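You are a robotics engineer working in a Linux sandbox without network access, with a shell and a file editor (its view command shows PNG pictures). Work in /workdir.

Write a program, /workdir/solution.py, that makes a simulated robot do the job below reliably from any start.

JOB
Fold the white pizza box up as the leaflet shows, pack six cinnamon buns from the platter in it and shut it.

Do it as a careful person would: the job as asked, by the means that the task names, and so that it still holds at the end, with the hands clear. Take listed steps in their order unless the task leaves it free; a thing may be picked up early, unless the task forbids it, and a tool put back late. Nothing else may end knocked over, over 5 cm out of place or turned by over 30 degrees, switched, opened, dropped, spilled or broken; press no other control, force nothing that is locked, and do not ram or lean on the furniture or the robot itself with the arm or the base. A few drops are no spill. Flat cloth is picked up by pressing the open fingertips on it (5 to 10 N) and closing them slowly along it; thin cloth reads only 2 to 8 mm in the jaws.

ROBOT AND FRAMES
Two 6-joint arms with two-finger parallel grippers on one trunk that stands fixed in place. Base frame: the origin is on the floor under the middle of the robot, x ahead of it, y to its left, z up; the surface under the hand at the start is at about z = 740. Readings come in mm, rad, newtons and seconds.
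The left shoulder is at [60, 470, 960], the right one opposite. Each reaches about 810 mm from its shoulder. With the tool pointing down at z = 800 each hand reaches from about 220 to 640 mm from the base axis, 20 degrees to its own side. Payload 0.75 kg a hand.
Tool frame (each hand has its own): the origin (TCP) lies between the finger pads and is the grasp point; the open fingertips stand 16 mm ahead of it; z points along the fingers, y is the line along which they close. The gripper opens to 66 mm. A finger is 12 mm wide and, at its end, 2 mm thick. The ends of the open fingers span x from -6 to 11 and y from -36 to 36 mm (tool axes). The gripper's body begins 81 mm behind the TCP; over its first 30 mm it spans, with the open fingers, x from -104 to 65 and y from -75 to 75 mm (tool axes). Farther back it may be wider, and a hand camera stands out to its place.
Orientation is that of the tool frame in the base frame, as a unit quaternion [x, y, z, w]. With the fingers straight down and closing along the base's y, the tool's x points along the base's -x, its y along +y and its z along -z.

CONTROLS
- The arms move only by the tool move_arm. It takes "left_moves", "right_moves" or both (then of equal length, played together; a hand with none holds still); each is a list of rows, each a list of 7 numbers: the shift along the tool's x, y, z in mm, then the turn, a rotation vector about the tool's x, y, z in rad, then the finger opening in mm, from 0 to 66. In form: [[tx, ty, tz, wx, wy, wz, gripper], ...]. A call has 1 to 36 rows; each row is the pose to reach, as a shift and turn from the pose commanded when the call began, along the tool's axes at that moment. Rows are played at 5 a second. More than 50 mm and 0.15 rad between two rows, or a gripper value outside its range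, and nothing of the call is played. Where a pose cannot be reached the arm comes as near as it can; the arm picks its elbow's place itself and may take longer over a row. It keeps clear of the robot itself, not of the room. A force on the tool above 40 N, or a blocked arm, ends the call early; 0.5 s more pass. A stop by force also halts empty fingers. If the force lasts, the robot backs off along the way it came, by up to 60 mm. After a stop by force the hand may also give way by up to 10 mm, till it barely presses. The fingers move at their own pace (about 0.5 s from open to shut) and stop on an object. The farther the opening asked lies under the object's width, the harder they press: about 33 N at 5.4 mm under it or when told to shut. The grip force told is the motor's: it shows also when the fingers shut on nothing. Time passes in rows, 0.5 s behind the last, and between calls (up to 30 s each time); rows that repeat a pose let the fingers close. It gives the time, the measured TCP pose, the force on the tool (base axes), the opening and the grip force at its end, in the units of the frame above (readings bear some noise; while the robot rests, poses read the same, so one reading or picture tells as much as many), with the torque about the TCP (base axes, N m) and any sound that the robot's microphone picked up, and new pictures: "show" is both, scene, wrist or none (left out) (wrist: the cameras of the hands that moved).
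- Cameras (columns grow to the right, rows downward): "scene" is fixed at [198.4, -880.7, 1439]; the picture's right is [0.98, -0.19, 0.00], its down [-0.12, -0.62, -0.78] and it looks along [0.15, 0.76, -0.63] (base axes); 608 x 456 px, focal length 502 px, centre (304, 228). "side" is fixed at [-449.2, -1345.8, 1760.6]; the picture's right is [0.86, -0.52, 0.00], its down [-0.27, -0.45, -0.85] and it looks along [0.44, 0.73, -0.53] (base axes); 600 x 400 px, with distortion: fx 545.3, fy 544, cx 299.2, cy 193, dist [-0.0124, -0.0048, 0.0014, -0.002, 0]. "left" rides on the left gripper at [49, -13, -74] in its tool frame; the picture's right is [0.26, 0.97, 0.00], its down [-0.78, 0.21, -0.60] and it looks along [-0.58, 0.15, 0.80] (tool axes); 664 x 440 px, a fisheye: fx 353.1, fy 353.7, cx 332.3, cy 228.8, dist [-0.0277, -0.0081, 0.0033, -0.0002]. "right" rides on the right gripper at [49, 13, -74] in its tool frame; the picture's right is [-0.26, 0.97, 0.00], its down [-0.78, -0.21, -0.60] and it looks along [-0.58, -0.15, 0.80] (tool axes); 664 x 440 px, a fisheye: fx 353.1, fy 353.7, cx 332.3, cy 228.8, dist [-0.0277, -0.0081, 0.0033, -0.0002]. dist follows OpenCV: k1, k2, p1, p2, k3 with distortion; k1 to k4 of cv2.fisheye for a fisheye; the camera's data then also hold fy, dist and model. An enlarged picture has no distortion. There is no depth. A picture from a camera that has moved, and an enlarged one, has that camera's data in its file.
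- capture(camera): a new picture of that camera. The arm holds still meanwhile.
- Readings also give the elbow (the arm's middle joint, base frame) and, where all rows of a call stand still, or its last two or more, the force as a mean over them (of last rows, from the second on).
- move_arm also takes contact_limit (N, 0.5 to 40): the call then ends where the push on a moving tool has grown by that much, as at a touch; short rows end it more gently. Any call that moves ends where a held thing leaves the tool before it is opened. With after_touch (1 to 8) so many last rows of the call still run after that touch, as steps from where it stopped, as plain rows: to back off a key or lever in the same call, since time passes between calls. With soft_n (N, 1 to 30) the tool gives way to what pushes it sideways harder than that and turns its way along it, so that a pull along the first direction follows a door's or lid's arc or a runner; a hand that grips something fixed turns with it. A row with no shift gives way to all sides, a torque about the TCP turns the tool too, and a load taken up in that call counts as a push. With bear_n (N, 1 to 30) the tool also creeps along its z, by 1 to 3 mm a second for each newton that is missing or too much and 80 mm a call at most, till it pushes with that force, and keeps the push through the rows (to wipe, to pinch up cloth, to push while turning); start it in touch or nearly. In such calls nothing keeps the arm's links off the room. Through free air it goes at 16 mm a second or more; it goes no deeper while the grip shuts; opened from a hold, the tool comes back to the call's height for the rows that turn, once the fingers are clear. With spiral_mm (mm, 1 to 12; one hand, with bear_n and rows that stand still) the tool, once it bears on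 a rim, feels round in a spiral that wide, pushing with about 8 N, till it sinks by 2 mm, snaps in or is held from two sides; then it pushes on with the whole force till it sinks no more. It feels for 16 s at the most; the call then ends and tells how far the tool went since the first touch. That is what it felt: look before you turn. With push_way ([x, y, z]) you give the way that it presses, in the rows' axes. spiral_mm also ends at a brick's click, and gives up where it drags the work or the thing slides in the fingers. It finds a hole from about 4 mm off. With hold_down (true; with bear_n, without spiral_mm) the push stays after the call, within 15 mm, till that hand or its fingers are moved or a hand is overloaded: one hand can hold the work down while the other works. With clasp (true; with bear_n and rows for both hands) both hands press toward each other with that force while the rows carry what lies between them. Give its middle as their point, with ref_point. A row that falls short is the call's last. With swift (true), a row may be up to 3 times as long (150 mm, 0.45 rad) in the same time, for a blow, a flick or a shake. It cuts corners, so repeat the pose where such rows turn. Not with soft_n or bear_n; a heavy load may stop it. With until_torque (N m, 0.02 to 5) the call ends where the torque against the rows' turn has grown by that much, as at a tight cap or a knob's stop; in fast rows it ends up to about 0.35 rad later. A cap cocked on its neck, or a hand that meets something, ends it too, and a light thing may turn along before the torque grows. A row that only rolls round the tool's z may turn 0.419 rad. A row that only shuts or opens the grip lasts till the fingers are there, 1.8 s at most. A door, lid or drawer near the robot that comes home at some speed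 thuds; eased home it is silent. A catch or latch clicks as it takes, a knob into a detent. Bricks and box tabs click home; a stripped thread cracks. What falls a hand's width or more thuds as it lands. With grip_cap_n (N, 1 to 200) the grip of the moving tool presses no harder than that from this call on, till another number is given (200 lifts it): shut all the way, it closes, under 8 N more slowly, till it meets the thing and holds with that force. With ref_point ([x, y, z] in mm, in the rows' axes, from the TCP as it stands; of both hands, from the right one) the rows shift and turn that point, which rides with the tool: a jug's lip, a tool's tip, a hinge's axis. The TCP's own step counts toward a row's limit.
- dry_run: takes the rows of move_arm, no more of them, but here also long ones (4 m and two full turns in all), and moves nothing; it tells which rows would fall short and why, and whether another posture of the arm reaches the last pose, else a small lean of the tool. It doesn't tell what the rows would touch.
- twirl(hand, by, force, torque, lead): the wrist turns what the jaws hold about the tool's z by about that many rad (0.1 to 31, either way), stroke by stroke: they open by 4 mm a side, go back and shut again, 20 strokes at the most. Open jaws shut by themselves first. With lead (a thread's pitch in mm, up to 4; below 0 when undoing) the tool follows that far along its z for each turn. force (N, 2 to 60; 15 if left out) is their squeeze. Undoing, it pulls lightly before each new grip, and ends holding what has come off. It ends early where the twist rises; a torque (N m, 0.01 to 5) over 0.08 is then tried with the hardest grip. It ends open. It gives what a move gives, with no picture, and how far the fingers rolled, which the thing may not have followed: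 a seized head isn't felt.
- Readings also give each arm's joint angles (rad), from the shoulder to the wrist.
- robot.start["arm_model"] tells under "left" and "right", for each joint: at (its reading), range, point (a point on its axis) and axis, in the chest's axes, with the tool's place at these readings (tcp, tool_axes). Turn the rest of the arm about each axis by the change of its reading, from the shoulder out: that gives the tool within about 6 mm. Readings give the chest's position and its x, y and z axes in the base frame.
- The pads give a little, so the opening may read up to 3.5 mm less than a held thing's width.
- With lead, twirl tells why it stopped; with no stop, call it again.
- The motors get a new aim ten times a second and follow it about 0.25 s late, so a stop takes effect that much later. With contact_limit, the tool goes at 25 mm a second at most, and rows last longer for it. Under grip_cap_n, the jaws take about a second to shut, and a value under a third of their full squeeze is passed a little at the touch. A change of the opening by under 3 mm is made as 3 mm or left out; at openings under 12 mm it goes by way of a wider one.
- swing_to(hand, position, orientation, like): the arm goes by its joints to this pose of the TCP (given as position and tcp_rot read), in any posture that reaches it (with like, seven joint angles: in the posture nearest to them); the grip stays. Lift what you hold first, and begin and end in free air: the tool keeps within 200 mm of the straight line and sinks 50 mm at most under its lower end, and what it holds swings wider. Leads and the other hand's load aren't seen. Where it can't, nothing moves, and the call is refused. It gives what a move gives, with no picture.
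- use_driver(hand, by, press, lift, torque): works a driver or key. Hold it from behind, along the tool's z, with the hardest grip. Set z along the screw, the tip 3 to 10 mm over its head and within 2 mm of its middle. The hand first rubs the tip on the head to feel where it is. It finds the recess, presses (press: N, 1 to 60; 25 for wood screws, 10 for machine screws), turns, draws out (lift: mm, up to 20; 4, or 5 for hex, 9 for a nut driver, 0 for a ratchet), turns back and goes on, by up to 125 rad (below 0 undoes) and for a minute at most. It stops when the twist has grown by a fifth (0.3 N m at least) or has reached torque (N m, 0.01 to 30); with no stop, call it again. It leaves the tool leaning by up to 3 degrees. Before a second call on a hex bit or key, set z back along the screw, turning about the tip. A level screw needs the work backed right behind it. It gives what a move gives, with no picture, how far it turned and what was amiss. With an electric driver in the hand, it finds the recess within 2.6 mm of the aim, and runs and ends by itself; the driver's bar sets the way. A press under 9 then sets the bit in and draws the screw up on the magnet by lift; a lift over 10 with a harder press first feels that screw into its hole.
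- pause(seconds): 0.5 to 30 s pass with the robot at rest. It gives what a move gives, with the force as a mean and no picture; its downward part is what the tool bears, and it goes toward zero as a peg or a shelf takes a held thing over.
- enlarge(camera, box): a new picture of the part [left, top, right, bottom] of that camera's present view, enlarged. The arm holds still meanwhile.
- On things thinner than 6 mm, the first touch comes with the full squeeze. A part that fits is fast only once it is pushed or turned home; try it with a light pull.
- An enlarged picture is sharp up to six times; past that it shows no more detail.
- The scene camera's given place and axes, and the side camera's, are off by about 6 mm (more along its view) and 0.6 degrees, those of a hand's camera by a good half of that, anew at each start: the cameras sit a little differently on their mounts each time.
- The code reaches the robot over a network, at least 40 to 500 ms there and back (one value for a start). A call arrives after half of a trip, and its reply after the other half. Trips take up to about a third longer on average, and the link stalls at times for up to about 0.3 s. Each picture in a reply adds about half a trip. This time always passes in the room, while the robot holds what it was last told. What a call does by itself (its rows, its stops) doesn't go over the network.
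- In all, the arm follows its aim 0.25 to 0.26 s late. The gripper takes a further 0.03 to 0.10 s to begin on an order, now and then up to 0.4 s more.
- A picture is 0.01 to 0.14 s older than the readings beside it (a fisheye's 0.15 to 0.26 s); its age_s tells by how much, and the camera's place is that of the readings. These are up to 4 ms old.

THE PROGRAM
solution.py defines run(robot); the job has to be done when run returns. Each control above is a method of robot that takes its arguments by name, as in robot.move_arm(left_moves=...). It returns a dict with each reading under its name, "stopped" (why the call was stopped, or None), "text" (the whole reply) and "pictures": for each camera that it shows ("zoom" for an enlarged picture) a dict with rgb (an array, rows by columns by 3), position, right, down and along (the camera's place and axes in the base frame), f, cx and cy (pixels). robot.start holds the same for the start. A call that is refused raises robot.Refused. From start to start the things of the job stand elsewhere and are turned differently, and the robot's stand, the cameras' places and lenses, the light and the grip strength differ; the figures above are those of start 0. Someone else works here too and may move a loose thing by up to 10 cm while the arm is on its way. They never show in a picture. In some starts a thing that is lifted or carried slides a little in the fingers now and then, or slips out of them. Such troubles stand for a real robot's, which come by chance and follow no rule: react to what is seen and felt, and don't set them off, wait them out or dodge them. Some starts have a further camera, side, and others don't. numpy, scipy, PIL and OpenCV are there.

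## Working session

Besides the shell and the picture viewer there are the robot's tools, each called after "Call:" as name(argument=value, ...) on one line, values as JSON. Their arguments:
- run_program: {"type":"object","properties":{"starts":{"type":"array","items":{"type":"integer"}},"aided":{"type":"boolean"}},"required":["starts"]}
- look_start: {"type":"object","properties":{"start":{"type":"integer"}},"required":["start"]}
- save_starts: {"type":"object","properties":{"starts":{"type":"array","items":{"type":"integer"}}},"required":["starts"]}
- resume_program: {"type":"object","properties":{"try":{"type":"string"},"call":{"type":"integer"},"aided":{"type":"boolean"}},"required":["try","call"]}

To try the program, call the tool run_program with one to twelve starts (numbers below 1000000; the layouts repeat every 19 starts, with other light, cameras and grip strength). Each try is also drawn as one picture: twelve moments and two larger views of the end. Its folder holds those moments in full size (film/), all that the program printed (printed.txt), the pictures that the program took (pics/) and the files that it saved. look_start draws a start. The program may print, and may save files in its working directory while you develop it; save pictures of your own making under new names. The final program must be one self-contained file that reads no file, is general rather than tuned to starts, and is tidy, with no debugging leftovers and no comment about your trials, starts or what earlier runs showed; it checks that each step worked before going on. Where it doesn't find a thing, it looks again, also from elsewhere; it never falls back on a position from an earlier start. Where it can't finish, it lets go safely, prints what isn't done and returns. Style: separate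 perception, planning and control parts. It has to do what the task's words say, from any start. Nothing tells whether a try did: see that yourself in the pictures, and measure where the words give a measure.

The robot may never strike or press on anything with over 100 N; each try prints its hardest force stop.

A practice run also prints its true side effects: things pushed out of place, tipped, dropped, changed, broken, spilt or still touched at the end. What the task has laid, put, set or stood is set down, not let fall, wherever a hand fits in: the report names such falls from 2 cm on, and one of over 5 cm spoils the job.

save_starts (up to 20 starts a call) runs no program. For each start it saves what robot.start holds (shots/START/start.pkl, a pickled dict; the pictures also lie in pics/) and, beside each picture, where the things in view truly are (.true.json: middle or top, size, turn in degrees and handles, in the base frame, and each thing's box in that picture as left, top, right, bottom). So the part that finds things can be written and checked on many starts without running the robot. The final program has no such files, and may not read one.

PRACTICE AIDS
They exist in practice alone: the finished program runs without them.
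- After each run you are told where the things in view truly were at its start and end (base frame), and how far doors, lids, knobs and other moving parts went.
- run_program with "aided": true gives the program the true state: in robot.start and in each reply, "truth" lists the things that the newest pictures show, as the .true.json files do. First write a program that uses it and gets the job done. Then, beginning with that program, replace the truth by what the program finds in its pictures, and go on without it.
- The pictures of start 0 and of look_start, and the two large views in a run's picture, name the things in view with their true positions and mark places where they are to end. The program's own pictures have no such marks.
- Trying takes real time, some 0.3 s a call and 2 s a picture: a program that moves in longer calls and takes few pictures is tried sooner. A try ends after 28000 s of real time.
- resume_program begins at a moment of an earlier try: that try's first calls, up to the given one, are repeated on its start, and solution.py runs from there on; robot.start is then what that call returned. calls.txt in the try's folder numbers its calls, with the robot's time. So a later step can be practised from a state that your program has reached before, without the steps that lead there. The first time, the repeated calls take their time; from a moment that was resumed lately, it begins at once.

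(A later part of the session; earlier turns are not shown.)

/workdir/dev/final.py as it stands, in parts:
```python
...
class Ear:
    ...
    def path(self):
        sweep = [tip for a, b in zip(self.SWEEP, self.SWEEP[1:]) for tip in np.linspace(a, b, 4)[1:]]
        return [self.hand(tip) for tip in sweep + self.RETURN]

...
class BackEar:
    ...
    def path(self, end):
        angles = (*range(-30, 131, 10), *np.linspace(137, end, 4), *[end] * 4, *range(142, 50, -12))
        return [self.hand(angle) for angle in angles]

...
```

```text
truly, parts that move: white pizza box right front ear turns from 90 (shut) to 0 (open) degrees: -0 at the start, -10 to 97 on the way, 89.6 at the end; white pizza box right side turns from 90 (shut) to 0 (open) degrees: 0 at the start, 0 to 139.9 on the way, 89.1 at the end; white pizza box front wall turns from 90 (shut) to 0 (open) degrees: -0 at the start, -1.8 to 91.8 on the way, 89.5 at the end; white pizza box wall top turns from 90 (shut) to 0 (open) degrees: -0 at the start, -0.5 to 87.2 on the way, 86 at the end; white pizza box inner wall turns from 90 (shut) to 0 (open) degrees: -0 at the start, -0 to 145.8 on the way, 93.2 at the end; white pizza box right back ear turns from 90 (shut) to 0 (open) degrees: 0 at the start, -10.1 to 90 on the way, 89.4 at the end; white pizza box back wall turns from 90 (shut) to 0 (open) degrees: -0 at the start, -0.4 to 90.5 on the way, 88.4 at the end; white pizza box left side turns from 90 (shut) to 0 (open) degrees: 0 at the start, 0 to 146.6 on the way, 89.1 at the end
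Done: find the blank
Done: clear the blank
Done: fold the sides up
Done: turn the front ears in
Done: crease the inner wall
Done: crease the front wall
Done: lock the front wall
Done: turn the back ears in
Done: fold the lid's wings
Done: fold the lid's flap
Done: raise the back wall
Done: pack the buns
Done: shut the lid

start 303: the program ran to its end; ended at 1666 s after 1048 calls; force stops 3, the hardest at 52 N; side effects: none; picture: runs/118_start303/film.png
truly, at the start (base frame, mm): white pizza box middle [512.0, -260.0, 741.0], turned 170.0 degrees; cinnamon bun middle [455.0, 51.0, 762.0], turned -67.0 degrees; white pizza box inside top [512.0, -262.0, 743.0], turned 170.0 degrees; cinnamon bun middle [453.0, 135.0, 762.0], turned -134.0 degrees; cinnamon bun middle [540.0, 53.0, 762.0], turned 67.0 degrees; cinnamon bun middle [368.0, 133.0, 762.0], turned 92.0 degrees; cinnamon bun middle [538.0, 137.0, 762.0], turned 0.0 degrees; cinnamon bun middle [370.0, 49.0, 762.0], turned 159.0 degrees; white pizza box right front ear middle [407.0, -126.0, 741.0], turned to -0.0 degrees (shut 90.0, open 0.0); white pizza box right side middle [386.0, -237.0, 741.0], turned to 0.0 degrees (shut 90.0, open 0.0); platter middle [454.0, 93.0, 745.0], turned -88.0 degrees; white pizza box front wall middle [533.0, -149.0, 741.0], turned to -0.0 degrees (shut 90.0, open 0.0); white pizza box wall top middle [538.0, -119.0, 741.0], turned to -0.0 degrees (shut 90.0, open 0.0); white pizza box right back ear middle [366.0, -348.0, 741.0], turned to 0.0 degrees (shut 90.0, open 0.0); white pizza box inner wall middle [543.0, -91.0, 741.0], turned to -0.0 degrees (shut 90.0, open 0.0); white pizza box back wall middle [492.0, -372.0, 741.0], turned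 to -0.0 degrees (shut 90.0, open 0.0)
truly, at the end (base frame, mm): white pizza box middle [314.0, -97.0, 741.0], turned -175.0 degrees; cinnamon bun middle [372.0, -131.0, 755.0], turned 130.0 degrees; white pizza box inside top [314.0, -98.0, 743.0], turned -175.0 degrees; cinnamon bun middle [256.0, -138.0, 755.0], turned 147.0 degrees; cinnamon bun middle [308.0, -133.0, 755.0], turned 170.0 degrees; cinnamon bun middle [366.0, -65.0, 755.0], turned -78.0 degrees; cinnamon bun middle [251.0, -78.0, 755.0], turned -80.0 degrees; cinnamon bun middle [309.0, -73.0, 755.0], turned 68.0 degrees; white pizza box wall top middle [306.0, -13.0, 795.0], turned to 82.7 degrees (shut 90.0, open 0.0); platter middle [454.0, 93.0, 745.0], turned -89.0 degrees; white pizza box left front ear middle [378.0, -7.0, 768.0], turned to 89.6 degrees (shut 90.0, open 0.0); white pizza box front wall middle [306.0, -10.0, 768.0], turned to 89.5 degrees (shut 90.0, open 0.0); white pizza box inner wall middle [307.0, -17.0, 769.0], turned to 96.5 degrees (shut 90.0, open 0.0); white pizza box lid flap middle [307.0, -22.0, 769.0], turned to 86.9 degrees (shut 90.0, open 0.0); white pizza box right front ear middle [234.0, -20.0, 768.0], turned to 89.6 degrees (shut 90.0, open 0.0); white pizza box lid middle [315.0, -103.0, 793.0], turned to 93.0 degrees (shut 90.0, open 0.0)
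truly, parts that move: white pizza box right front ear turns from 90 (shut) to 0 (open) degrees: -0 at the start, -11.1 to 98.9 on the way, 89.6 at the end; white pizza box right side turns from 90 (shut) to 0 (open) degrees: 0 at the start, 0 to 140.1 on the way, 89 at the end; white pizza box front wall turns from 90 (shut) to 0 (open) degrees: -0 at the start, -0.1 to 92.5 on the way, 89.5 at the end; white pizza box wall top turns from 90 (shut) to 0 (open) degrees: -0 at the start, -0.7 to 83.8 on the way, 82.7 at the end; white pizza box right back ear turns from 90 (shut) to 0 (open) degrees: 0 at the start, -11.1 to 90.1 on the way, 89.6 at the end; white pizza box inner wall turns from 90 (shut) to 0 (open) degrees: -0 at the start, -0 to 154.3 on the way, 96.5 at the end; white pizza box back wall turns from 90 (shut) to 0 (open) degrees: -0 at the start, -0.2 to 90.5 on the way, 88.1 at the end; white pizza box left side turns from 90 (shut) to 0 (open) degrees: 0 at the start, 0 to 141 on the way, 89.2 at the end
Done: find the blank
Done: clear the blank
Done: fold the sides up
Done: turn the front ears in
Done: crease the inner wall
Done: crease the front wall
Done: lock the front wall
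Done: turn the back ears in
Done: fold the lid's wings
Done: fold the lid's flap
Done: raise the back wall
Done: pack the buns
Done: shut the lid

start 304: the program ran to its end; ended at 1752 s after 1017 calls; force stops 4, the hardest at 48 N; side effects: none; picture: runs/118_start304/film.png
truly, at the start (base frame, mm): white pizza box middle [330.0, -150.0, 741.0], turned -173.0 degrees; cinnamon bun middle [463.0, 104.0, 762.0], turned 67.0 degrees; white pizza box inside top [330.0, -152.0, 743.0], turned -173.0 degrees; cinnamon bun middle [293.0, 98.0, 762.0], turned 159.0 degrees; cinnamon bun middle [290.0, 182.0, 762.0], turned 92.0 degrees; cinnamon bun middle [378.0, 101.0, 762.0], turned -67.0 degrees; cinnamon bun middle [375.0, 185.0, 762.0], turned -134.0 degrees; cinnamon bun middle [460.0, 187.0, 762.0], turned 0.0 degrees; white pizza box front wall middle [316.0, -38.0, 741.0], turned to -0.0 degrees (shut 90.0, open 0.0); white pizza box wall top middle [313.0, -8.0, 741.0], turned to -0.0 degrees (shut 90.0, open 0.0); white pizza box inner wall middle [309.0, 21.0, 741.0], turned to -0.0 degrees (shut 90.0, open 0.0); white pizza box left side middle [457.0, -135.0, 741.0], turned to 0.0 degrees (shut 90.0, open 0.0); white pizza box left front ear middle [443.0, -23.0, 741.0], turned to -0.0 degrees (shut 90.0, open 0.0); white pizza box right side middle [203.0, -166.0, 741.0], turned to 0.0 degrees (shut 90.0, open 0.0); white pizza box right front ear middle [189.0, -54.0, 741.0], turned to -0.0 degrees (shut 90.0, open 0.0); white pizza box back wall middle [344.0, -263.0, 741.0], turned to -0.0 degrees (shut 90.0, open 0.0)
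truly, at the end (base frame, mm): white pizza box middle [311.0, -84.0, 741.0], turned -175.0 degrees; cinnamon bun middle [373.0, -119.0, 755.0], turned 147.0 degrees; white pizza box inside top [311.0, -85.0, 743.0], turned -175.0 degrees; cinnamon bun middle [258.0, -128.0, 755.0], turned -170.0 degrees; cinnamon bun middle [313.0, -119.0, 755.0], turned -153.0 degrees; cinnamon bun middle [366.0, -53.0, 755.0], turned -30.0 degrees; cinnamon bun middle [249.0, -63.0, 755.0], turned -49.0 degrees; platter middle [377.0, 143.0, 745.0], turned -88.0 degrees; white pizza box wall top middle [304.0, 0.0, 795.0], turned to 82.6 degrees (shut 90.0, open 0.0); white pizza box left front ear middle [376.0, 6.0, 768.0], turned to 89.6 degrees (shut 90.0, open 0.0); white pizza box front wall middle [304.0, 3.0, 768.0], turned to 89.5 degrees (shut 90.0, open 0.0); white pizza box lid flap middle [305.0, -9.0, 773.0], turned to 87.8 degrees (shut 90.0, open 0.0); white pizza box inner wall middle [304.0, -4.0, 769.0], turned to 96.5 degrees (shut 90.0, open 0.0); white pizza box lid middle [311.0, -90.0, 795.0], turned to 92.0 degrees (shut 90.0, open 0.0); white pizza box left lid wing middle [408.0, -79.0, 774.0], turned to 89.1 degrees (shut 90.0, open 0.0); white pizza box left side middle [412.0, -75.0, 768.0], turned to 89.2 degrees (shut 90.0, open 0.0)
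truly, parts that move: white pizza box front wall turns from 90 (shut) to 0 (open) degrees: -0 at the start, -0.1 to 91.8 on the way, 89.5 at the end; white pizza box wall top turns from 90 (shut) to 0 (open) degrees: -0 at the start, -0.3 to 84.2 on the way, 82.6 at the end; white pizza box inner wall turns from 90 (shut) to 0 (open) degrees: -0 at the start, -0 to 153.9 on the way, 96.5 at the end; white pizza box left side turns from 90 (shut) to 0 (open) degrees: 0 at the start, 0 to 146.2 on the way, 89.2 at the end; white pizza box left front ear turns from 90 (shut) to 0 (open) degrees: -0 at the start, -28.1 to 96.4 on the way, 89.6 at the end; white pizza box right side turns from 90 (shut) to 0 (open) degrees: 0 at the start, 0 to 141.5 on the way, 88.9 at the end; white pizza box right front ear turns from 90 (shut) to 0 (open) degrees: -0 at the start, -15.6 to 96.4 on the way, 89.6 at the end; white pizza box back wall turns from 90 (shut) to 0 (open) degrees: -0 at the start, -0.6 to 90.5 on the way, 87.9 at the end
Done: find the blank
Done: clear the blank
Done: fold the sides up
Done: turn the front ears in
Done: crease the inner wall
Done: crease the front wall
Done: lock the front wall
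Done: turn the back ears in
Done: fold the lid's wings
Done: fold the lid's flap
Done: raise the back wall
Done: pack the buns
Done: shut the lid

start 305: the program ran to its end; ended at 1906 s after 1024 calls; force stops 2, the hardest at 40 N; side effects: none; picture: runs/118_start305/film.png
truly, at the start (base frame, mm): white pizza box middle [468.0, -180.0, 741.0], turned 175.0 degrees; cinnamon bun middle [445.0, 190.0, 762.0], turned -135.0 degrees; white pizza box inside top [468.0, -181.0, 743.0], turned 175.0 degrees; cinnamon bun middle [530.0, 191.0, 762.0], turned -1.0 degrees; cinnamon bun middle [360.0, 189.0, 762.0], turned 91.0 degrees; cinnamon bun middle [446.0, 106.0, 762.0], turned -68.0 degrees; cinnamon bun middle [361.0, 105.0, 762.0], turned 158.0 degrees; cinnamon bun middle [531.0, 107.0, 762.0], turned 66.0 degrees; white pizza box right front ear middle [350.0, -57.0, 741.0], turned to -0.0 degrees (shut 90.0, open 0.0); white pizza box right side middle [340.0, -169.0, 741.0], turned to 0.0 degrees (shut 90.0, open 0.0); white pizza box front wall middle [477.0, -67.0, 741.0], turned to -0.0 degrees (shut 90.0, open 0.0); white pizza box wall top middle [480.0, -37.0, 741.0], turned to -0.0 degrees (shut 90.0, open 0.0); white pizza box inner wall middle [482.0, -8.0, 741.0], turned to -0.0 degrees (shut 90.0, open 0.0); platter middle [445.0, 148.0, 745.0], turned -89.0 degrees; white pizza box right back ear middle [331.0, -281.0, 741.0], turned to 0.0 degrees (shut 90.0, open 0.0); white pizza box back wall middle [458.0, -293.0, 741.0], turned to -0.0 degrees (shut 90.0, open 0.0)
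truly, at the end (base frame, mm): white pizza box middle [325.0, -84.0, 741.0], turned -171.0 degrees; cinnamon bun middle [388.0, -114.0, 755.0], turned 144.0 degrees; white pizza box inside top [325.0, -86.0, 743.0], turned -171.0 degrees; cinnamon bun middle [271.0, -132.0, 755.0], turned 126.0 degrees; cinnamon bun middle [377.0, -49.0, 755.0], turned -62.0 degrees; platter middle [445.0, 148.0, 745.0], turned -89.0 degrees; white pizza box wall top middle [312.0, -2.0, 795.0], turned to 83.3 degrees (shut 90.0, open 0.0); white pizza box left front ear middle [384.0, 9.0, 768.0], turned to 89.6 degrees (shut 90.0, open 0.0); white pizza box front wall middle [312.0, 2.0, 768.0], turned to 89.5 degrees (shut 90.0, open 0.0); white pizza box inner wall middle [313.0, -6.0, 769.0], turned to 95.9 degrees (shut 90.0, open 0.0); white pizza box lid flap middle [314.0, -10.0, 772.0], turned to 88.4 degrees (shut 90.0, open 0.0); white pizza box right front ear middle [241.0, -13.0, 768.0], turned to 89.6 degrees (shut 90.0, open 0.0); white pizza box lid middle [326.0, -91.0, 794.0], turned to 91.5 degrees (shut 90.0, open 0.0); white pizza box left lid wing middle [422.0, -72.0, 774.0], turned to 87.9 degrees (shut 90.0, open 0.0); white pizza box left side middle [426.0, -69.0, 768.0], turned to 89.3 degrees (shut 90.0, open 0.0); white pizza box right lid wing middle [230.0, -102.0, 774.0], turned to 91.4 degrees (shut 90.0, open 0.0)
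truly, parts that move: white pizza box right front ear turns from 90 (shut) to 0 (open) degrees: -0 at the start, -10.8 to 99.7 on the way, 89.6 at the end; white pizza box right side turns from 90 (shut) to 0 (open) degrees: 0 at the start, 0 to 140.2 on the way, 88.9 at the end; white pizza box front wall turns from 90 (shut) to 0 (open) degrees: -0 at the start, -0.1 to 92.4 on the way, 89.5 at the end; white pizza box wall top turns from 90 (shut) to 0 (open) degrees: -0 at the start, -0.4 to 84.7 on the way, 83.3 at the end; white pizza box inner wall turns from 90 (shut) to 0 (open) degrees: -0 at the start, -0 to 152.5 on the way, 95.9 at the end; white pizza box right back ear turns from 90 (shut) to 0 (open) degrees: 0 at the start, -10.8 to 90 on the way, 89.4 at the end; white pizza box back wall turns from 90 (shut) to 0 (open) degrees: -0 at the start, -0.1 to 90.5 on the way, 88.5 at the end; white pizza box left side turns from 90 (shut) to 0 (open) degrees: 0 at the start, 0 to 143.3 on the way, 89.3 at the end
Done: find the blank
Done: clear the blank
Done: fold the sides up
Done: turn the front ears in
Done: crease the inner wall
Done: crease the front wall
Done: lock the front wall
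Done: turn the back ears in
Done: fold the lid's wings
Done: fold the lid's flap
Done: raise the back wall
Done: pack the buns
Done: shut the lid

start 306: the program ran to its end; ended at 1522 s after 989 calls; force stops 2, the hardest at 43 N; side effects: none; picture: runs/118_start306/film.png
truly, at the start (base frame, mm): white pizza box middle [433.0, -126.0, 741.0], turned 178.0 degrees; cinnamon bun middle [472.0, 235.0, 762.0], turned -147.0 degrees; white pizza box inside top [433.0, -128.0, 743.0], turned 178.0 degrees; cinnamon bun middle [456.0, 152.0, 762.0], turned -80.0 degrees; cinnamon bun middle [372.0, 168.0, 762.0], turned 146.0 degrees; cinnamon bun middle [539.0, 137.0, 762.0], turned 54.0 degrees; cinnamon bun middle [555.0, 219.0, 762.0], turned -13.0 degrees; cinnamon bun middle [388.0, 251.0, 762.0], turned 79.0 degrees; platter middle [464.0, 194.0, 745.0], turned -101.0 degrees; white pizza box right side middle [305.0, -122.0, 741.0], turned to 0.0 degrees (shut 90.0, open 0.0); white pizza box right front ear middle [308.0, -10.0, 741.0], turned to -0.0 degrees (shut 90.0, open 0.0); white pizza box inner wall middle [438.0, 46.0, 741.0], turned to -0.0 degrees (shut 90.0, open 0.0); white pizza box wall top middle [437.0, 17.0, 741.0], turned to -0.0 degrees (shut 90.0, open 0.0); white pizza box right back ear middle [301.0, -235.0, 741.0], turned to 0.0 degrees (shut 90.0, open 0.0); white pizza box front wall middle [436.0, -13.0, 741.0], turned to -0.0 degrees (shut 90.0, open 0.0); white pizza box back wall middle [429.0, -240.0, 741.0], turned to -0.0 degrees (shut 90.0, open 0.0)
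truly, at the end (base frame, mm): white pizza box middle [324.0, -76.0, 741.0], turned -163.0 degrees; cinnamon bun middle [393.0, -99.0, 755.0], turned 131.0 degrees; white pizza box inside top [325.0, -78.0, 743.0], turned -163.0 degrees; cinnamon bun middle [277.0, -131.0, 755.0], turned 118.0 degrees; cinnamon bun middle [334.0, -112.0, 755.0], turned -114.0 degrees; cinnamon bun middle [370.0, -35.0, 755.0], turned -55.0 degrees; cinnamon bun middle [261.0, -67.0, 755.0], turned -89.0 degrees; cinnamon bun middle [316.0, -51.0, 755.0], turned 59.0 degrees; white pizza box wall top middle [300.0, 4.0, 795.0], turned to 83.9 degrees (shut 90.0, open 0.0); platter middle [464.0, 194.0, 745.0], turned -101.0 degrees; white pizza box left front ear middle [369.0, 25.0, 768.0], turned to 89.6 degrees (shut 90.0, open 0.0); white pizza box front wall middle [299.0, 7.0, 768.0], turned to 89.5 degrees (shut 90.0, open 0.0); white pizza box inner wall middle [301.0, 0.0, 769.0], turned to 95.3 degrees (shut 90.0, open 0.0); white pizza box lid flap middle [302.0, -4.0, 771.0], turned to 86.8 degrees (shut 90.0, open 0.0); white pizza box right front ear middle [230.0, -17.0, 768.0], turned to 89.6 degrees (shut 90.0, open 0.0); white pizza box left lid wing middle [418.0, -51.0, 773.0], turned to 89.1 degrees (shut 90.0, open 0.0)
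truly, parts that move: white pizza box right side turns from 90 (shut) to 0 (open) degrees: 0 at the start, 0 to 141.3 on the way, 89 at the end; white pizza box right front ear turns from 90 (shut) to 0 (open) degrees: -0 at the start, -13.9 to 97.6 on the way, 89.6 at the end; white pizza box inner wall turns from 90 (shut) to 0 (open) degrees: -0 at the start, -0 to 152.5 on the way, 95.3 at the end; white pizza box wall top turns from 90 (shut) to 0 (open) degrees: -0 at the start, -0.2 to 85.4 on the way, 83.9 at the end; white pizza box right back ear turns from 90 (shut) to 0 (open) degrees: 0 at the start, -13.9 to 90 on the way, 89.4 at the end; white pizza box front wall turns from 90 (shut) to 0 (open) degrees: -0 at the start, -0.1 to 92.1 on the way, 89.5 at the end; white pizza box back wall turns from 90 (shut) to 0 (open) degrees: -0 at the start, -0.2 to 90.5 on the way, 87.6 at the end; white pizza box left side turns from 90 (shut) to 0 (open) degrees: 0 at the start, 0 to 145.1 on the way, 89.4 at the end
Done: find the blank
Done: clear the blank
Done: fold the sides up
Done: turn the front ears in
Done: crease the inner wall
Done: crease the front wall
Done: lock the front wall
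Done: turn the back ears in
Done: fold the lid's wings
Done: fold the lid's flap
Done: raise the back wall
Done: pack the buns
Done: shut the lid

start 307: the program ran to its end; ended at 2102 s after 1040 calls; force stops 4, the hardest at 40 N; side effects: none; picture: runs/118_start307/film.png
truly, at the start (base frame, mm): white pizza box middle [350.0, -173.0, 741.0], turned 168.0 degrees; cinnamon bun middle [358.0, 104.0, 762.0], turned -65.0 degrees; white pizza box inside top [350.0, -175.0, 743.0], turned 168.0 degrees; cinnamon bun middle [273.0, 98.0, 762.0], turned 161.0 degrees; cinnamon bun middle [437.0, 193.0, 762.0], turned 2.0 degrees; cinnamon bun middle [367.0, -80.0, 755.0], turned -19.0 degrees; cinnamon bun middle [443.0, 110.0, 762.0], turned 69.0 degrees; cinnamon bun middle [353.0, 188.0, 762.0], turned -132.0 degrees; platter middle [355.0, 146.0, 745.0], turned -86.0 degrees; white pizza box right front ear middle [249.0, -36.0, 741.0], turned to 0.0 degrees (shut 90.0, open 0.0); white pizza box right side middle [225.0, -146.0, 741.0], turned to 0.0 degrees (shut 90.0, open 0.0); white pizza box front wall middle [374.0, -62.0, 741.0], turned to -0.0 degrees (shut 90.0, open 0.0); white pizza box wall top middle [380.0, -33.0, 741.0], turned to 0.0 degrees (shut 90.0, open 0.0); white pizza box inner wall middle [387.0, -4.0, 741.0], turned to -0.0 degrees (shut 90.0, open 0.0); white pizza box right back ear middle [201.0, -256.0, 741.0], turned to 0.0 degrees (shut 90.0, open 0.0); white pizza box back wall middle [326.0, -284.0, 741.0], turned to -0.0 degrees (shut 90.0, open 0.0)
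truly, at the end (base frame, mm): white pizza box middle [312.0, -27.0, 741.0], turned -178.0 degrees; cinnamon bun middle [369.0, -62.0, 755.0], turned -17.0 degrees; white pizza box inside top [312.0, -29.0, 743.0], turned -178.0 degrees; cinnamon bun middle [252.0, -64.0, 755.0], turned -157.0 degrees; cinnamon bun middle [315.0, -65.0, 755.0], turned -151.0 degrees; cinnamon bun middle [366.0, 3.0, 755.0], turned 25.0 degrees; cinnamon bun middle [250.0, -7.0, 755.0], turned -102.0 degrees; cinnamon bun middle [309.0, 0.0, 755.0], turned 70.0 degrees; white pizza box wall top middle [308.0, 57.0, 795.0], turned to 80.1 degrees (shut 90.0, open 0.0); platter middle [355.0, 149.0, 745.0], turned -87.0 degrees; white pizza box front wall middle [308.0, 60.0, 768.0], turned to 89.5 degrees (shut 90.0, open 0.0); white pizza box left front ear middle [381.0, 59.0, 768.0], turned to 89.6 degrees (shut 90.0, open 0.0); white pizza box lid flap middle [308.0, 49.0, 772.0], turned to 90.1 degrees (shut 90.0, open 0.0); white pizza box inner wall middle [308.0, 53.0, 770.0], turned to 99.0 degrees (shut 90.0, open 0.0); white pizza box right front ear middle [236.0, 54.0, 768.0], turned to 89.6 degrees (shut 90.0, open 0.0); white pizza box lid middle [312.0, -32.0, 794.0], turned to 90.1 degrees (shut 90.0, open 0.0)
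truly, parts that move: white pizza box right front ear turns from 90 (shut) to 0 (open) degrees: 0 at the start, -8 to 104.7 on the way, 89.6 at the end; white pizza box right side turns from 90 (shut) to 0 (open) degrees: 0 at the start, 0 to 138.5 on the way, 88.8 at the end; white pizza box front wall turns from 90 (shut) to 0 (open) degrees: -0 at the start, -0.1 to 94.1 on the way, 89.5 at the end; white pizza box wall top turns from 90 (shut) to 0 (open) degrees: 0 at the start, -0.7 to 80.6 on the way, 80.1 at the end; white pizza box inner wall turns from 90 (shut) to 0 (open) degrees: -0 at the start, -0 to 152.8 on the way, 99 at the end; white pizza box right back ear turns from 90 (shut) to 0 (open) degrees: 0 at the start, -8 to 90.1 on the way, 89.5 at the end; white pizza box back wall turns from 90 (shut) to 0 (open) degrees: -0 at the start, -0.1 to 90.5 on the way, 89.9 at the end; white pizza box left side turns from 90 (shut) to 0 (open) degrees: 0 at the start, 0 to 142.3 on the way, 88.8 at the end
Done: find the blank
Done: clear the blank
Done: fold the sides up
Done: turn the front ears in
Done: crease the inner wall
Done: crease the front wall
Done: lock the front wall
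Done: turn the back ears in
Done: fold the lid's wings
Done: fold the lid's flap
Done: raise the back wall
Done: pack the buns
Done: shut the lid

start 308: the program ran to its end; ended at 1568 s after 1018 calls; force stops 3, the hardest at 50 N; side effects: none; picture: runs/118_start308/film.png
truly, at the start (base frame, mm): white pizza box middle [439.0, -230.0, 741.0], turned 171.0 degrees; cinnamon bun middle [339.0, 69.0, 762.0], turned 147.0 degrees; white pizza box inside top [438.0, -231.0, 743.0], turned 171.0 degrees; cinnamon bun middle [437.0, 137.0, 762.0], turned -146.0 degrees; cinnamon bun middle [422.0, 54.0, 762.0], turned -79.0 degrees; cinnamon bun middle [506.0, 39.0, 762.0], turned 55.0 degrees; cinnamon bun middle [521.0, 122.0, 762.0], turned -12.0 degrees; cinnamon bun middle [353.0, 151.0, 762.0], turned 80.0 degrees; white pizza box right front ear middle [330.0, -98.0, 741.0], turned to -0.0 degrees (shut 90.0, open 0.0); platter middle [430.0, 95.0, 745.0], turned -100.0 degrees; white pizza box right side middle [312.0, -209.0, 741.0], turned to 0.0 degrees (shut 90.0, open 0.0); white pizza box front wall middle [457.0, -118.0, 741.0], turned to -0.0 degrees (shut 90.0, open 0.0); white pizza box wall top middle [462.0, -88.0, 741.0], turned to -0.0 degrees (shut 90.0, open 0.0); white pizza box inner wall middle [466.0, -59.0, 741.0], turned to -0.0 degrees (shut 90.0, open 0.0); white pizza box right back ear middle [294.0, -320.0, 741.0], turned to 0.0 degrees (shut 90.0, open 0.0); white pizza box back wall middle [421.0, -342.0, 741.0], turned to -0.0 degrees (shut 90.0, open 0.0)
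truly, at the end (base frame, mm): white pizza box middle [324.0, -88.0, 741.0], turned -174.0 degrees; cinnamon bun middle [385.0, -124.0, 755.0], turned 118.0 degrees; white pizza box inside top [324.0, -90.0, 743.0], turned -174.0 degrees; cinnamon bun middle [267.0, -129.0, 755.0], turned 117.0 degrees; cinnamon bun middle [324.0, -123.0, 755.0], turned -128.0 degrees; cinnamon bun middle [376.0, -58.0, 755.0], turned -67.0 degrees; cinnamon bun middle [256.0, -67.0, 755.0], turned -89.0 degrees; cinnamon bun middle [315.0, -61.0, 755.0], turned 61.0 degrees; white pizza box wall top middle [316.0, -5.0, 795.0], turned to 83.5 degrees (shut 90.0, open 0.0); platter middle [430.0, 95.0, 745.0], turned -100.0 degrees; white pizza box left front ear middle [388.0, 2.0, 768.0], turned to 89.6 degrees (shut 90.0, open 0.0); white pizza box front wall middle [316.0, -2.0, 768.0], turned to 89.5 degrees (shut 90.0, open 0.0); white pizza box inner wall middle [316.0, -9.0, 769.0], turned to 95.7 degrees (shut 90.0, open 0.0); white pizza box lid flap middle [317.0, -13.0, 772.0], turned to 87.3 degrees (shut 90.0, open 0.0); white pizza box right front ear middle [244.0, -12.0, 768.0], turned to 89.6 degrees (shut 90.0, open 0.0); white pizza box lid middle [325.0, -95.0, 794.0], turned to 92.5 degrees (shut 90.0, open 0.0)
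truly, parts that move: white pizza box right front ear turns from 90 (shut) to 0 (open) degrees: -0 at the start, -9.3 to 106.6 on the way, 89.6 at the end; white pizza box right side turns from 90 (shut) to 0 (open) degrees: 0 at the start, 0 to 139.5 on the way, 88.9 at the end; white pizza box front wall turns from 90 (shut) to 0 (open) degrees: -0 at the start, -0.1 to 94.1 on the way, 89.5 at the end; white pizza box wall top turns from 90 (shut) to 0 (open) degrees: -0 at the start, -0.2 to 84.8 on the way, 83.5 at the end; white pizza box inner wall turns from 90 (shut) to 0 (open) degrees: -0 at the start, -0 to 152 on the way, 95.7 at the end; white pizza box right back ear turns from 90 (shut) to 0 (open) degrees: 0 at the start, -9.3 to 90.1 on the way, 89.4 at the end; white pizza box back wall turns from 90 (shut) to 0 (open) degrees: -0 at the start, -0.1 to 90.5 on the way, 87.6 at the end; white pizza box left side turns from 90 (shut) to 0 (open) degrees: 0 at the start, 0 to 138.6 on the way, 89 at the end
Done: find the blank
Done: clear the blank
Done: fold the sides up
Done: turn the front ears in
Done: crease the inner wall
Done: crease the front wall
Done: lock the front wall
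Done: turn the back ears in
Done: fold the lid's wings
Done: fold the lid's flap
Done: raise the back wall
Done: pack the buns
Done: shut the lid

start 309: the program ran to its end; ended at 1651 s after 1066 calls; force stops 1, the hardest at 46 N; side effects: none; picture: runs/118_start309/film.png
truly, at the start (base frame, mm): white pizza box middle [394.0, -260.0, 741.0], turned 158.0 degrees; cinnamon bun middle [428.0, 146.0, 762.0], turned 2.0 degrees; white pizza box inside top [394.0, -261.0, 743.0], turned 158.0 degrees; cinnamon bun middle [258.0, 133.0, 762.0], turned 94.0 degrees; cinnamon bun middle [265.0, 49.0, 762.0], turned 161.0 degrees; cinnamon bun middle [343.0, 140.0, 762.0], turned -132.0 degrees; cinnamon bun middle [434.0, 62.0, 762.0], turned 69.0 degrees; cinnamon bun middle [349.0, 56.0, 762.0], turned -65.0 degrees; white pizza box front wall middle [436.0, -155.0, 741.0], turned to -0.0 degrees (shut 90.0, open 0.0); white pizza box wall top middle [447.0, -127.0, 741.0], turned to -0.0 degrees (shut 90.0, open 0.0); platter middle [346.0, 98.0, 745.0], turned -86.0 degrees; white pizza box right front ear middle [317.0, -108.0, 741.0], turned to -0.0 degrees (shut 90.0, open 0.0); white pizza box inner wall middle [458.0, -99.0, 741.0], turned to -0.0 degrees (shut 90.0, open 0.0); white pizza box right side middle [275.0, -213.0, 741.0], turned to 0.0 degrees (shut 90.0, open 0.0); white pizza box left front ear middle [555.0, -202.0, 741.0], turned to -0.0 degrees (shut 90.0, open 0.0); white pizza box left side middle [513.0, -307.0, 741.0], turned to 0.0 degrees (shut 90.0, open 0.0)
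truly, at the end (base frame, mm): white pizza box middle [313.0, -91.0, 741.0], turned -171.0 degrees; cinnamon bun middle [378.0, -124.0, 755.0], turned -167.0 degrees; white pizza box inside top [313.0, -93.0, 743.0], turned -171.0 degrees; cinnamon bun middle [258.0, -140.0, 755.0], turned -161.0 degrees; cinnamon bun middle [317.0, -131.0, 755.0], turned -141.0 degrees; cinnamon bun middle [365.0, -61.0, 755.0], turned 21.0 degrees; cinnamon bun middle [248.0, -77.0, 755.0], turned -121.0 degrees; cinnamon bun middle [308.0, -65.0, 755.0], turned 78.0 degrees; platter middle [346.0, 98.0, 745.0], turned -86.0 degrees; white pizza box wall top middle [300.0, -8.0, 795.0], turned to 86.7 degrees (shut 90.0, open 0.0); white pizza box left front ear middle [372.0, 3.0, 768.0], turned to 89.6 degrees (shut 90.0, open 0.0); white pizza box front wall middle [300.0, -5.0, 768.0], turned to 89.5 degrees (shut 90.0, open 0.0); white pizza box inner wall middle [301.0, -12.0, 769.0], turned to 92.5 degrees (shut 90.0, open 0.0); white pizza box lid flap middle [302.0, -17.0, 772.0], turned to 87.3 degrees (shut 90.0, open 0.0); white pizza box right front ear middle [229.0, -20.0, 768.0], turned to 89.6 degrees (shut 90.0, open 0.0); white pizza box lid middle [314.0, -98.0, 794.0], turned to 92.4 degrees (shut 90.0, open 0.0)
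truly, parts that move: white pizza box front wall turns from 90 (shut) to 0 (open) degrees: -0 at the start, -0.1 to 91 on the way, 89.5 at the end; white pizza box wall top turns from 90 (shut) to 0 (open) degrees: -0 at the start, -0.3 to 88 on the way, 86.7 at the end; white pizza box right front ear turns from 90 (shut) to 0 (open) degrees: -0 at the start, -14.6 to 92.9 on the way, 89.6 at the end; white pizza box inner wall turns from 90 (shut) to 0 (open) degrees: -0 at the start, -0 to 153 on the way, 92.5 at the end; white pizza box right side turns from 90 (shut) to 0 (open) degrees: 0 at the start, 0 to 141 on the way, 89.1 at the end; white pizza box left front ear turns from 90 (shut) to 0 (open) degrees: -0 at the start, -25.3 to 96.5 on the way, 89.6 at the end; white pizza box left side turns from 90 (shut) to 0 (open) degrees: 0 at the start, 0 to 145.2 on the way, 89.2 at the end; white pizza box back wall turns from 90 (shut) to 0 (open) degrees: -0 at the start, -0.1 to 90.5 on the way, 87.6 at the end
Done: find the blank
Done: clear the blank
Done: fold the sides up
Done: turn the front ears in
Done: crease the inner wall
Done: crease the front wall
Done: lock the front wall
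Done: turn the back ears in
Done: fold the lid's wings
Done: fold the lid's flap
Done: raise the back wall
Done: pack the buns
Done: shut the lid

start 310: the program ran to its end; ended at 1902 s after 1000 calls; force stops 1, the hardest at 52 N; side effects: none; picture: runs/118_start310/film.png
truly, at the start (base frame, mm): white pizza box middle [343.0, -222.0, 741.0], turned -175.0 degrees; cinnamon bun middle [255.0, 184.0, 762.0], turned 93.0 degrees; white pizza box inside top [343.0, -223.0, 743.0], turned -175.0 degrees; cinnamon bun middle [339.0, 189.0, 762.0], turned -133.0 degrees; cinnamon bun middle [424.0, 193.0, 762.0], turned 1.0 degrees; cinnamon bun middle [259.0, 101.0, 762.0], turned 160.0 degrees; cinnamon bun middle [429.0, 109.0, 762.0], turned 68.0 degrees; cinnamon bun middle [344.0, 105.0, 762.0], turned -66.0 degrees; platter middle [342.0, 147.0, 745.0], turned -87.0 degrees; white pizza box wall top middle [330.0, -79.0, 741.0], turned to -0.0 degrees (shut 90.0, open 0.0); white pizza box inner wall middle [328.0, -50.0, 741.0], turned to -0.0 degrees (shut 90.0, open 0.0); white pizza box front wall middle [333.0, -109.0, 741.0], turned to -0.0 degrees (shut 90.0, open 0.0); white pizza box left front ear middle [461.0, -98.0, 741.0], turned to -0.0 degrees (shut 90.0, open 0.0); white pizza box right front ear middle [206.0, -121.0, 741.0], turned to -0.0 degrees (shut 90.0, open 0.0); white pizza box left side middle [471.0, -210.0, 741.0], turned to 0.0 degrees (shut 90.0, open 0.0); white pizza box right side middle [216.0, -233.0, 741.0], turned to 0.0 degrees (shut 90.0, open 0.0)
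truly, at the end (base frame, mm): white pizza box middle [328.0, -81.0, 741.0], turned -175.0 degrees; cinnamon bun middle [388.0, -118.0, 755.0], turned -175.0 degrees; white pizza box inside top [328.0, -83.0, 743.0], turned -175.0 degrees; cinnamon bun middle [272.0, -126.0, 755.0], turned -142.0 degrees; cinnamon bun middle [329.0, -118.0, 755.0], turned -103.0 degrees; cinnamon bun middle [384.0, -52.0, 755.0], turned 27.0 degrees; cinnamon bun middle [267.0, -61.0, 755.0], turned -98.0 degrees; cinnamon bun middle [324.0, -55.0, 755.0], turned 70.0 degrees; platter middle [342.0, 147.0, 745.0], turned -87.0 degrees; white pizza box wall top middle [321.0, 2.0, 795.0], turned to 84.3 degrees (shut 90.0, open 0.0); white pizza box front wall middle [321.0, 5.0, 768.0], turned to 89.5 degrees (shut 90.0, open 0.0); white pizza box left front ear middle [393.0, 8.0, 768.0], turned to 89.6 degrees (shut 90.0, open 0.0); white pizza box lid flap middle [322.0, -6.0, 773.0], turned to 87.6 degrees (shut 90.0, open 0.0); white pizza box inner wall middle [321.0, -2.0, 769.0], turned to 94.9 degrees (shut 90.0, open 0.0); white pizza box right front ear middle [249.0, -4.0, 768.0], turned to 89.6 degrees (shut 90.0, open 0.0); white pizza box lid middle [328.0, -89.0, 795.0], turned to 92.1 degrees (shut 90.0, open 0.0)
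truly, parts that move: white pizza box wall top turns from 90 (shut) to 0 (open) degrees: -0 at the start, -1 to 85.4 on the way, 84.3 at the end; white pizza box inner wall turns from 90 (shut) to 0 (open) degrees: -0 at the start, -0 to 153.5 on the way, 94.9 at the end; white pizza box front wall turns from 90 (shut) to 0 (open) degrees: -0 at the start, -0.1 to 93.1 on the way, 89.5 at the end; white pizza box left front ear turns from 90 (shut) to 0 (open) degrees: -0 at the start, -7.3 to 102.3 on the way, 89.6 at the end; white pizza box right front ear turns from 90 (shut) to 0 (open) degrees: -0 at the start, -8.3 to 101.4 on the way, 89.6 at the end; white pizza box left side turns from 90 (shut) to 0 (open) degrees: 0 at the start, 0 to 138.5 on the way, 89 at the end; white pizza box right side turns from 90 (shut) to 0 (open) degrees: 0 at the start, 0 to 139.1 on the way, 89 at the end; white pizza box back wall turns from 90 (shut) to 0 (open) degrees: -0 at the start, -0.4 to 90.5 on the way, 87.6 at the end
Done: find the blank
Done: clear the blank
Done: fold the sides up
Done: turn the front ears in
Done: crease the inner wall
Done: crease the front wall
Done: lock the front wall
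Done: turn the back ears in
Done: fold the lid's wings
Done: fold the lid's flap
Done: raise the back wall
Done: pack the buns
Done: shut the lid

start 311: the program ran to its end; ended at 1607 s after 1056 calls; force stops 4, the hardest at 56 N; side effects: none; picture: runs/118_start311/film.png
truly, at the start (base frame, mm): white pizza box middle [452.0, -199.0, 741.0], turned -175.0 degrees; cinnamon bun middle [405.0, 58.0, 762.0], turned -69.0 degrees; white pizza box inside top [452.0, -201.0, 743.0], turned -175.0 degrees; cinnamon bun middle [320.0, 142.0, 762.0], turned 90.0 degrees; cinnamon bun middle [490.0, 142.0, 762.0], turned -2.0 degrees; cinnamon bun middle [320.0, 58.0, 762.0], turned 157.0 degrees; cinnamon bun middle [435.0, -109.0, 755.0], turned -32.0 degrees; cinnamon bun middle [405.0, 142.0, 762.0], turned -136.0 degrees; white pizza box right side middle [324.0, -210.0, 741.0], turned to 0.0 degrees (shut 90.0, open 0.0); white pizza box right front ear middle [315.0, -98.0, 741.0], turned to 0.0 degrees (shut 90.0, open 0.0); platter middle [405.0, 100.0, 745.0], turned -90.0 degrees; white pizza box right back ear middle [334.0, -322.0, 741.0], turned to 0.0 degrees (shut 90.0, open 0.0); white pizza box front wall middle [442.0, -86.0, 741.0], turned to 0.0 degrees (shut 90.0, open 0.0); white pizza box back wall middle [462.0, -312.0, 741.0], turned to -0.0 degrees (shut 90.0, open 0.0); white pizza box wall top middle [440.0, -56.0, 741.0], turned to 0.0 degrees (shut 90.0, open 0.0); white pizza box inner wall middle [437.0, -27.0, 741.0], turned to -0.0 degrees (shut 90.0, open 0.0)
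truly, at the end (base frame, mm): white pizza box middle [320.0, -91.0, 741.0], turned -174.0 degrees; cinnamon bun middle [315.0, -62.0, 755.0], turned -61.0 degrees; white pizza box inside top [320.0, -93.0, 743.0], turned -174.0 degrees; cinnamon bun middle [381.0, -123.0, 755.0], turned 132.0 degrees; cinnamon bun middle [264.0, -134.0, 755.0], turned -176.0 degrees; cinnamon bun middle [256.0, -69.0, 755.0], turned -78.0 degrees; platter middle [405.0, 100.0, 745.0], turned -90.0 degrees; white pizza box wall top middle [311.0, -8.0, 795.0], turned to 83.3 degrees (shut 90.0, open 0.0); white pizza box left front ear middle [383.0, -1.0, 768.0], turned to 89.6 degrees (shut 90.0, open 0.0); white pizza box front wall middle [311.0, -5.0, 768.0], turned to 89.5 degrees (shut 90.0, open 0.0); white pizza box inner wall middle [312.0, -12.0, 769.0], turned to 95.8 degrees (shut 90.0, open 0.0); white pizza box lid flap middle [312.0, -16.0, 769.0], turned to 86.4 degrees (shut 90.0, open 0.0); white pizza box right front ear middle [239.0, -15.0, 768.0], turned to 89.6 degrees (shut 90.0, open 0.0); white pizza box lid middle [320.0, -98.0, 793.0], turned to 93.4 degrees (shut 90.0, open 0.0); white pizza box left lid wing middle [417.0, -86.0, 772.0], turned to 88.0 degrees (shut 90.0, open 0.0); white pizza box left side middle [421.0, -81.0, 768.0], turned to 89.4 degrees (shut 90.0, open 0.0)
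truly, parts that move: white pizza box right side turns from 90 (shut) to 0 (open) degrees: 0 at the start, 0 to 141.8 on the way, 88.9 at the end; white pizza box right front ear turns from 90 (shut) to 0 (open) degrees: 0 at the start, -16.2 to 93.8 on the way, 89.6 at the end; white pizza box right back ear turns from 90 (shut) to 0 (open) degrees: 0 at the start, -16.4 to 90.1 on the way, 89.4 at the end; white pizza box front wall turns from 90 (shut) to 0 (open) degrees: 0 at the start, -0.1 to 91.1 on the way, 89.5 at the end; white pizza box back wall turns from 90 (shut) to 0 (open) degrees: -0 at the start, -0.1 to 90.5 on the way, 87.7 at the end; white pizza box wall top turns from 90 (shut) to 0 (open) degrees: 0 at the start, -0.6 to 84.8 on the way, 83.3 at the end; white pizza box inner wall turns from 90 (shut) to 0 (open) degrees: -0 at the start, -0 to 153 on the way, 95.8 at the end; white pizza box left side turns from 90 (shut) to 0 (open) degrees: 0 at the start, 0 to 138.8 on the way, 89.4 at the end
Done: find the blank
Done: clear the blank
Done: fold the sides up
Done: turn the front ears in
Done: crease the inner wall
Done: crease the front wall
Done: lock the front wall
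Done: turn the back ears in
Done: fold the lid's wings
Done: fold the lid's flap
Done: raise the back wall
Done: pack the buns
Done: shut the lid
```

```bash
cd /workdir && cmp solution.py dev/final_118.py && echo same; for s in 300 307; do ls runs/118_start$s | head; ls runs/118_start$s/pics | tail -22 | tr '\n' ' '; echo; done
```

```text
same
calls.txt
film
film.png
pics
printed.txt
solution.py
940_left.json 940_left.png 943_left.json 943_left.png 946_left.json 946_left.png 950_left.json 950_left.png 953_left.json 953_left.png 969_left.json 969_left.png 972_left.json 972_left.png 975_left.json 975_left.png 978_left.json 978_left.png 981_left.json 981_left.png 998_left.json 998_left.png 
calls.txt
film
film.png
pics
printed.txt
solution.py
941_left.json 941_left.png 944_left.json 944_left.png 946_left.json 946_left.png 963_left.json 963_left.png 966_left.json 966_left.png 969_left.json 969_left.png 972_left.json 972_left.png 989_left.json 989_left.png 992_left.json 992_left.png 996_left.json 996_left.png 998_left.json 998_left.png 
```

```bash
cd /workdir && cat > /tmp/mont.py <<'EOF'
import glob,os,cv2,numpy as np
A=[];B=[]
for s in range(300,312):
    fs=sorted(glob.glob('runs/118_start%d/pics/*.png'%s),key=lambda f:int(os.path.basename(f).split('_')[0]))
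    side=[f.endswith('left.png') for f in fs]
    # end of the last long run of left-only pictures = the end of packing
    run=0;end=None
    for i,l in enumerate(side):
        run=run+1 if l else 0
        if run>12: end=i
    for L,f in ((A,fs[end]),(B,fs[-1])):
        im=cv2.resize(cv2.imread(f),(442,293),interpolation=cv2.INTER_AREA)
        cv2.putText(im,'%d %s'%(s,os.path.basename(f)[:-4]),(5,285),0,0.55,(0,255,0),2); L.append(im)
for L,n in ((A,'packed'),(B,'shut')):
    cv2.imwrite('/tmp/%s.png'%n,np.vstack([np.hstack(L[i:i+4]) for i in (0,4,8)]))
EOF
python3 /tmp/mont.py
```

```text
(no output)
```

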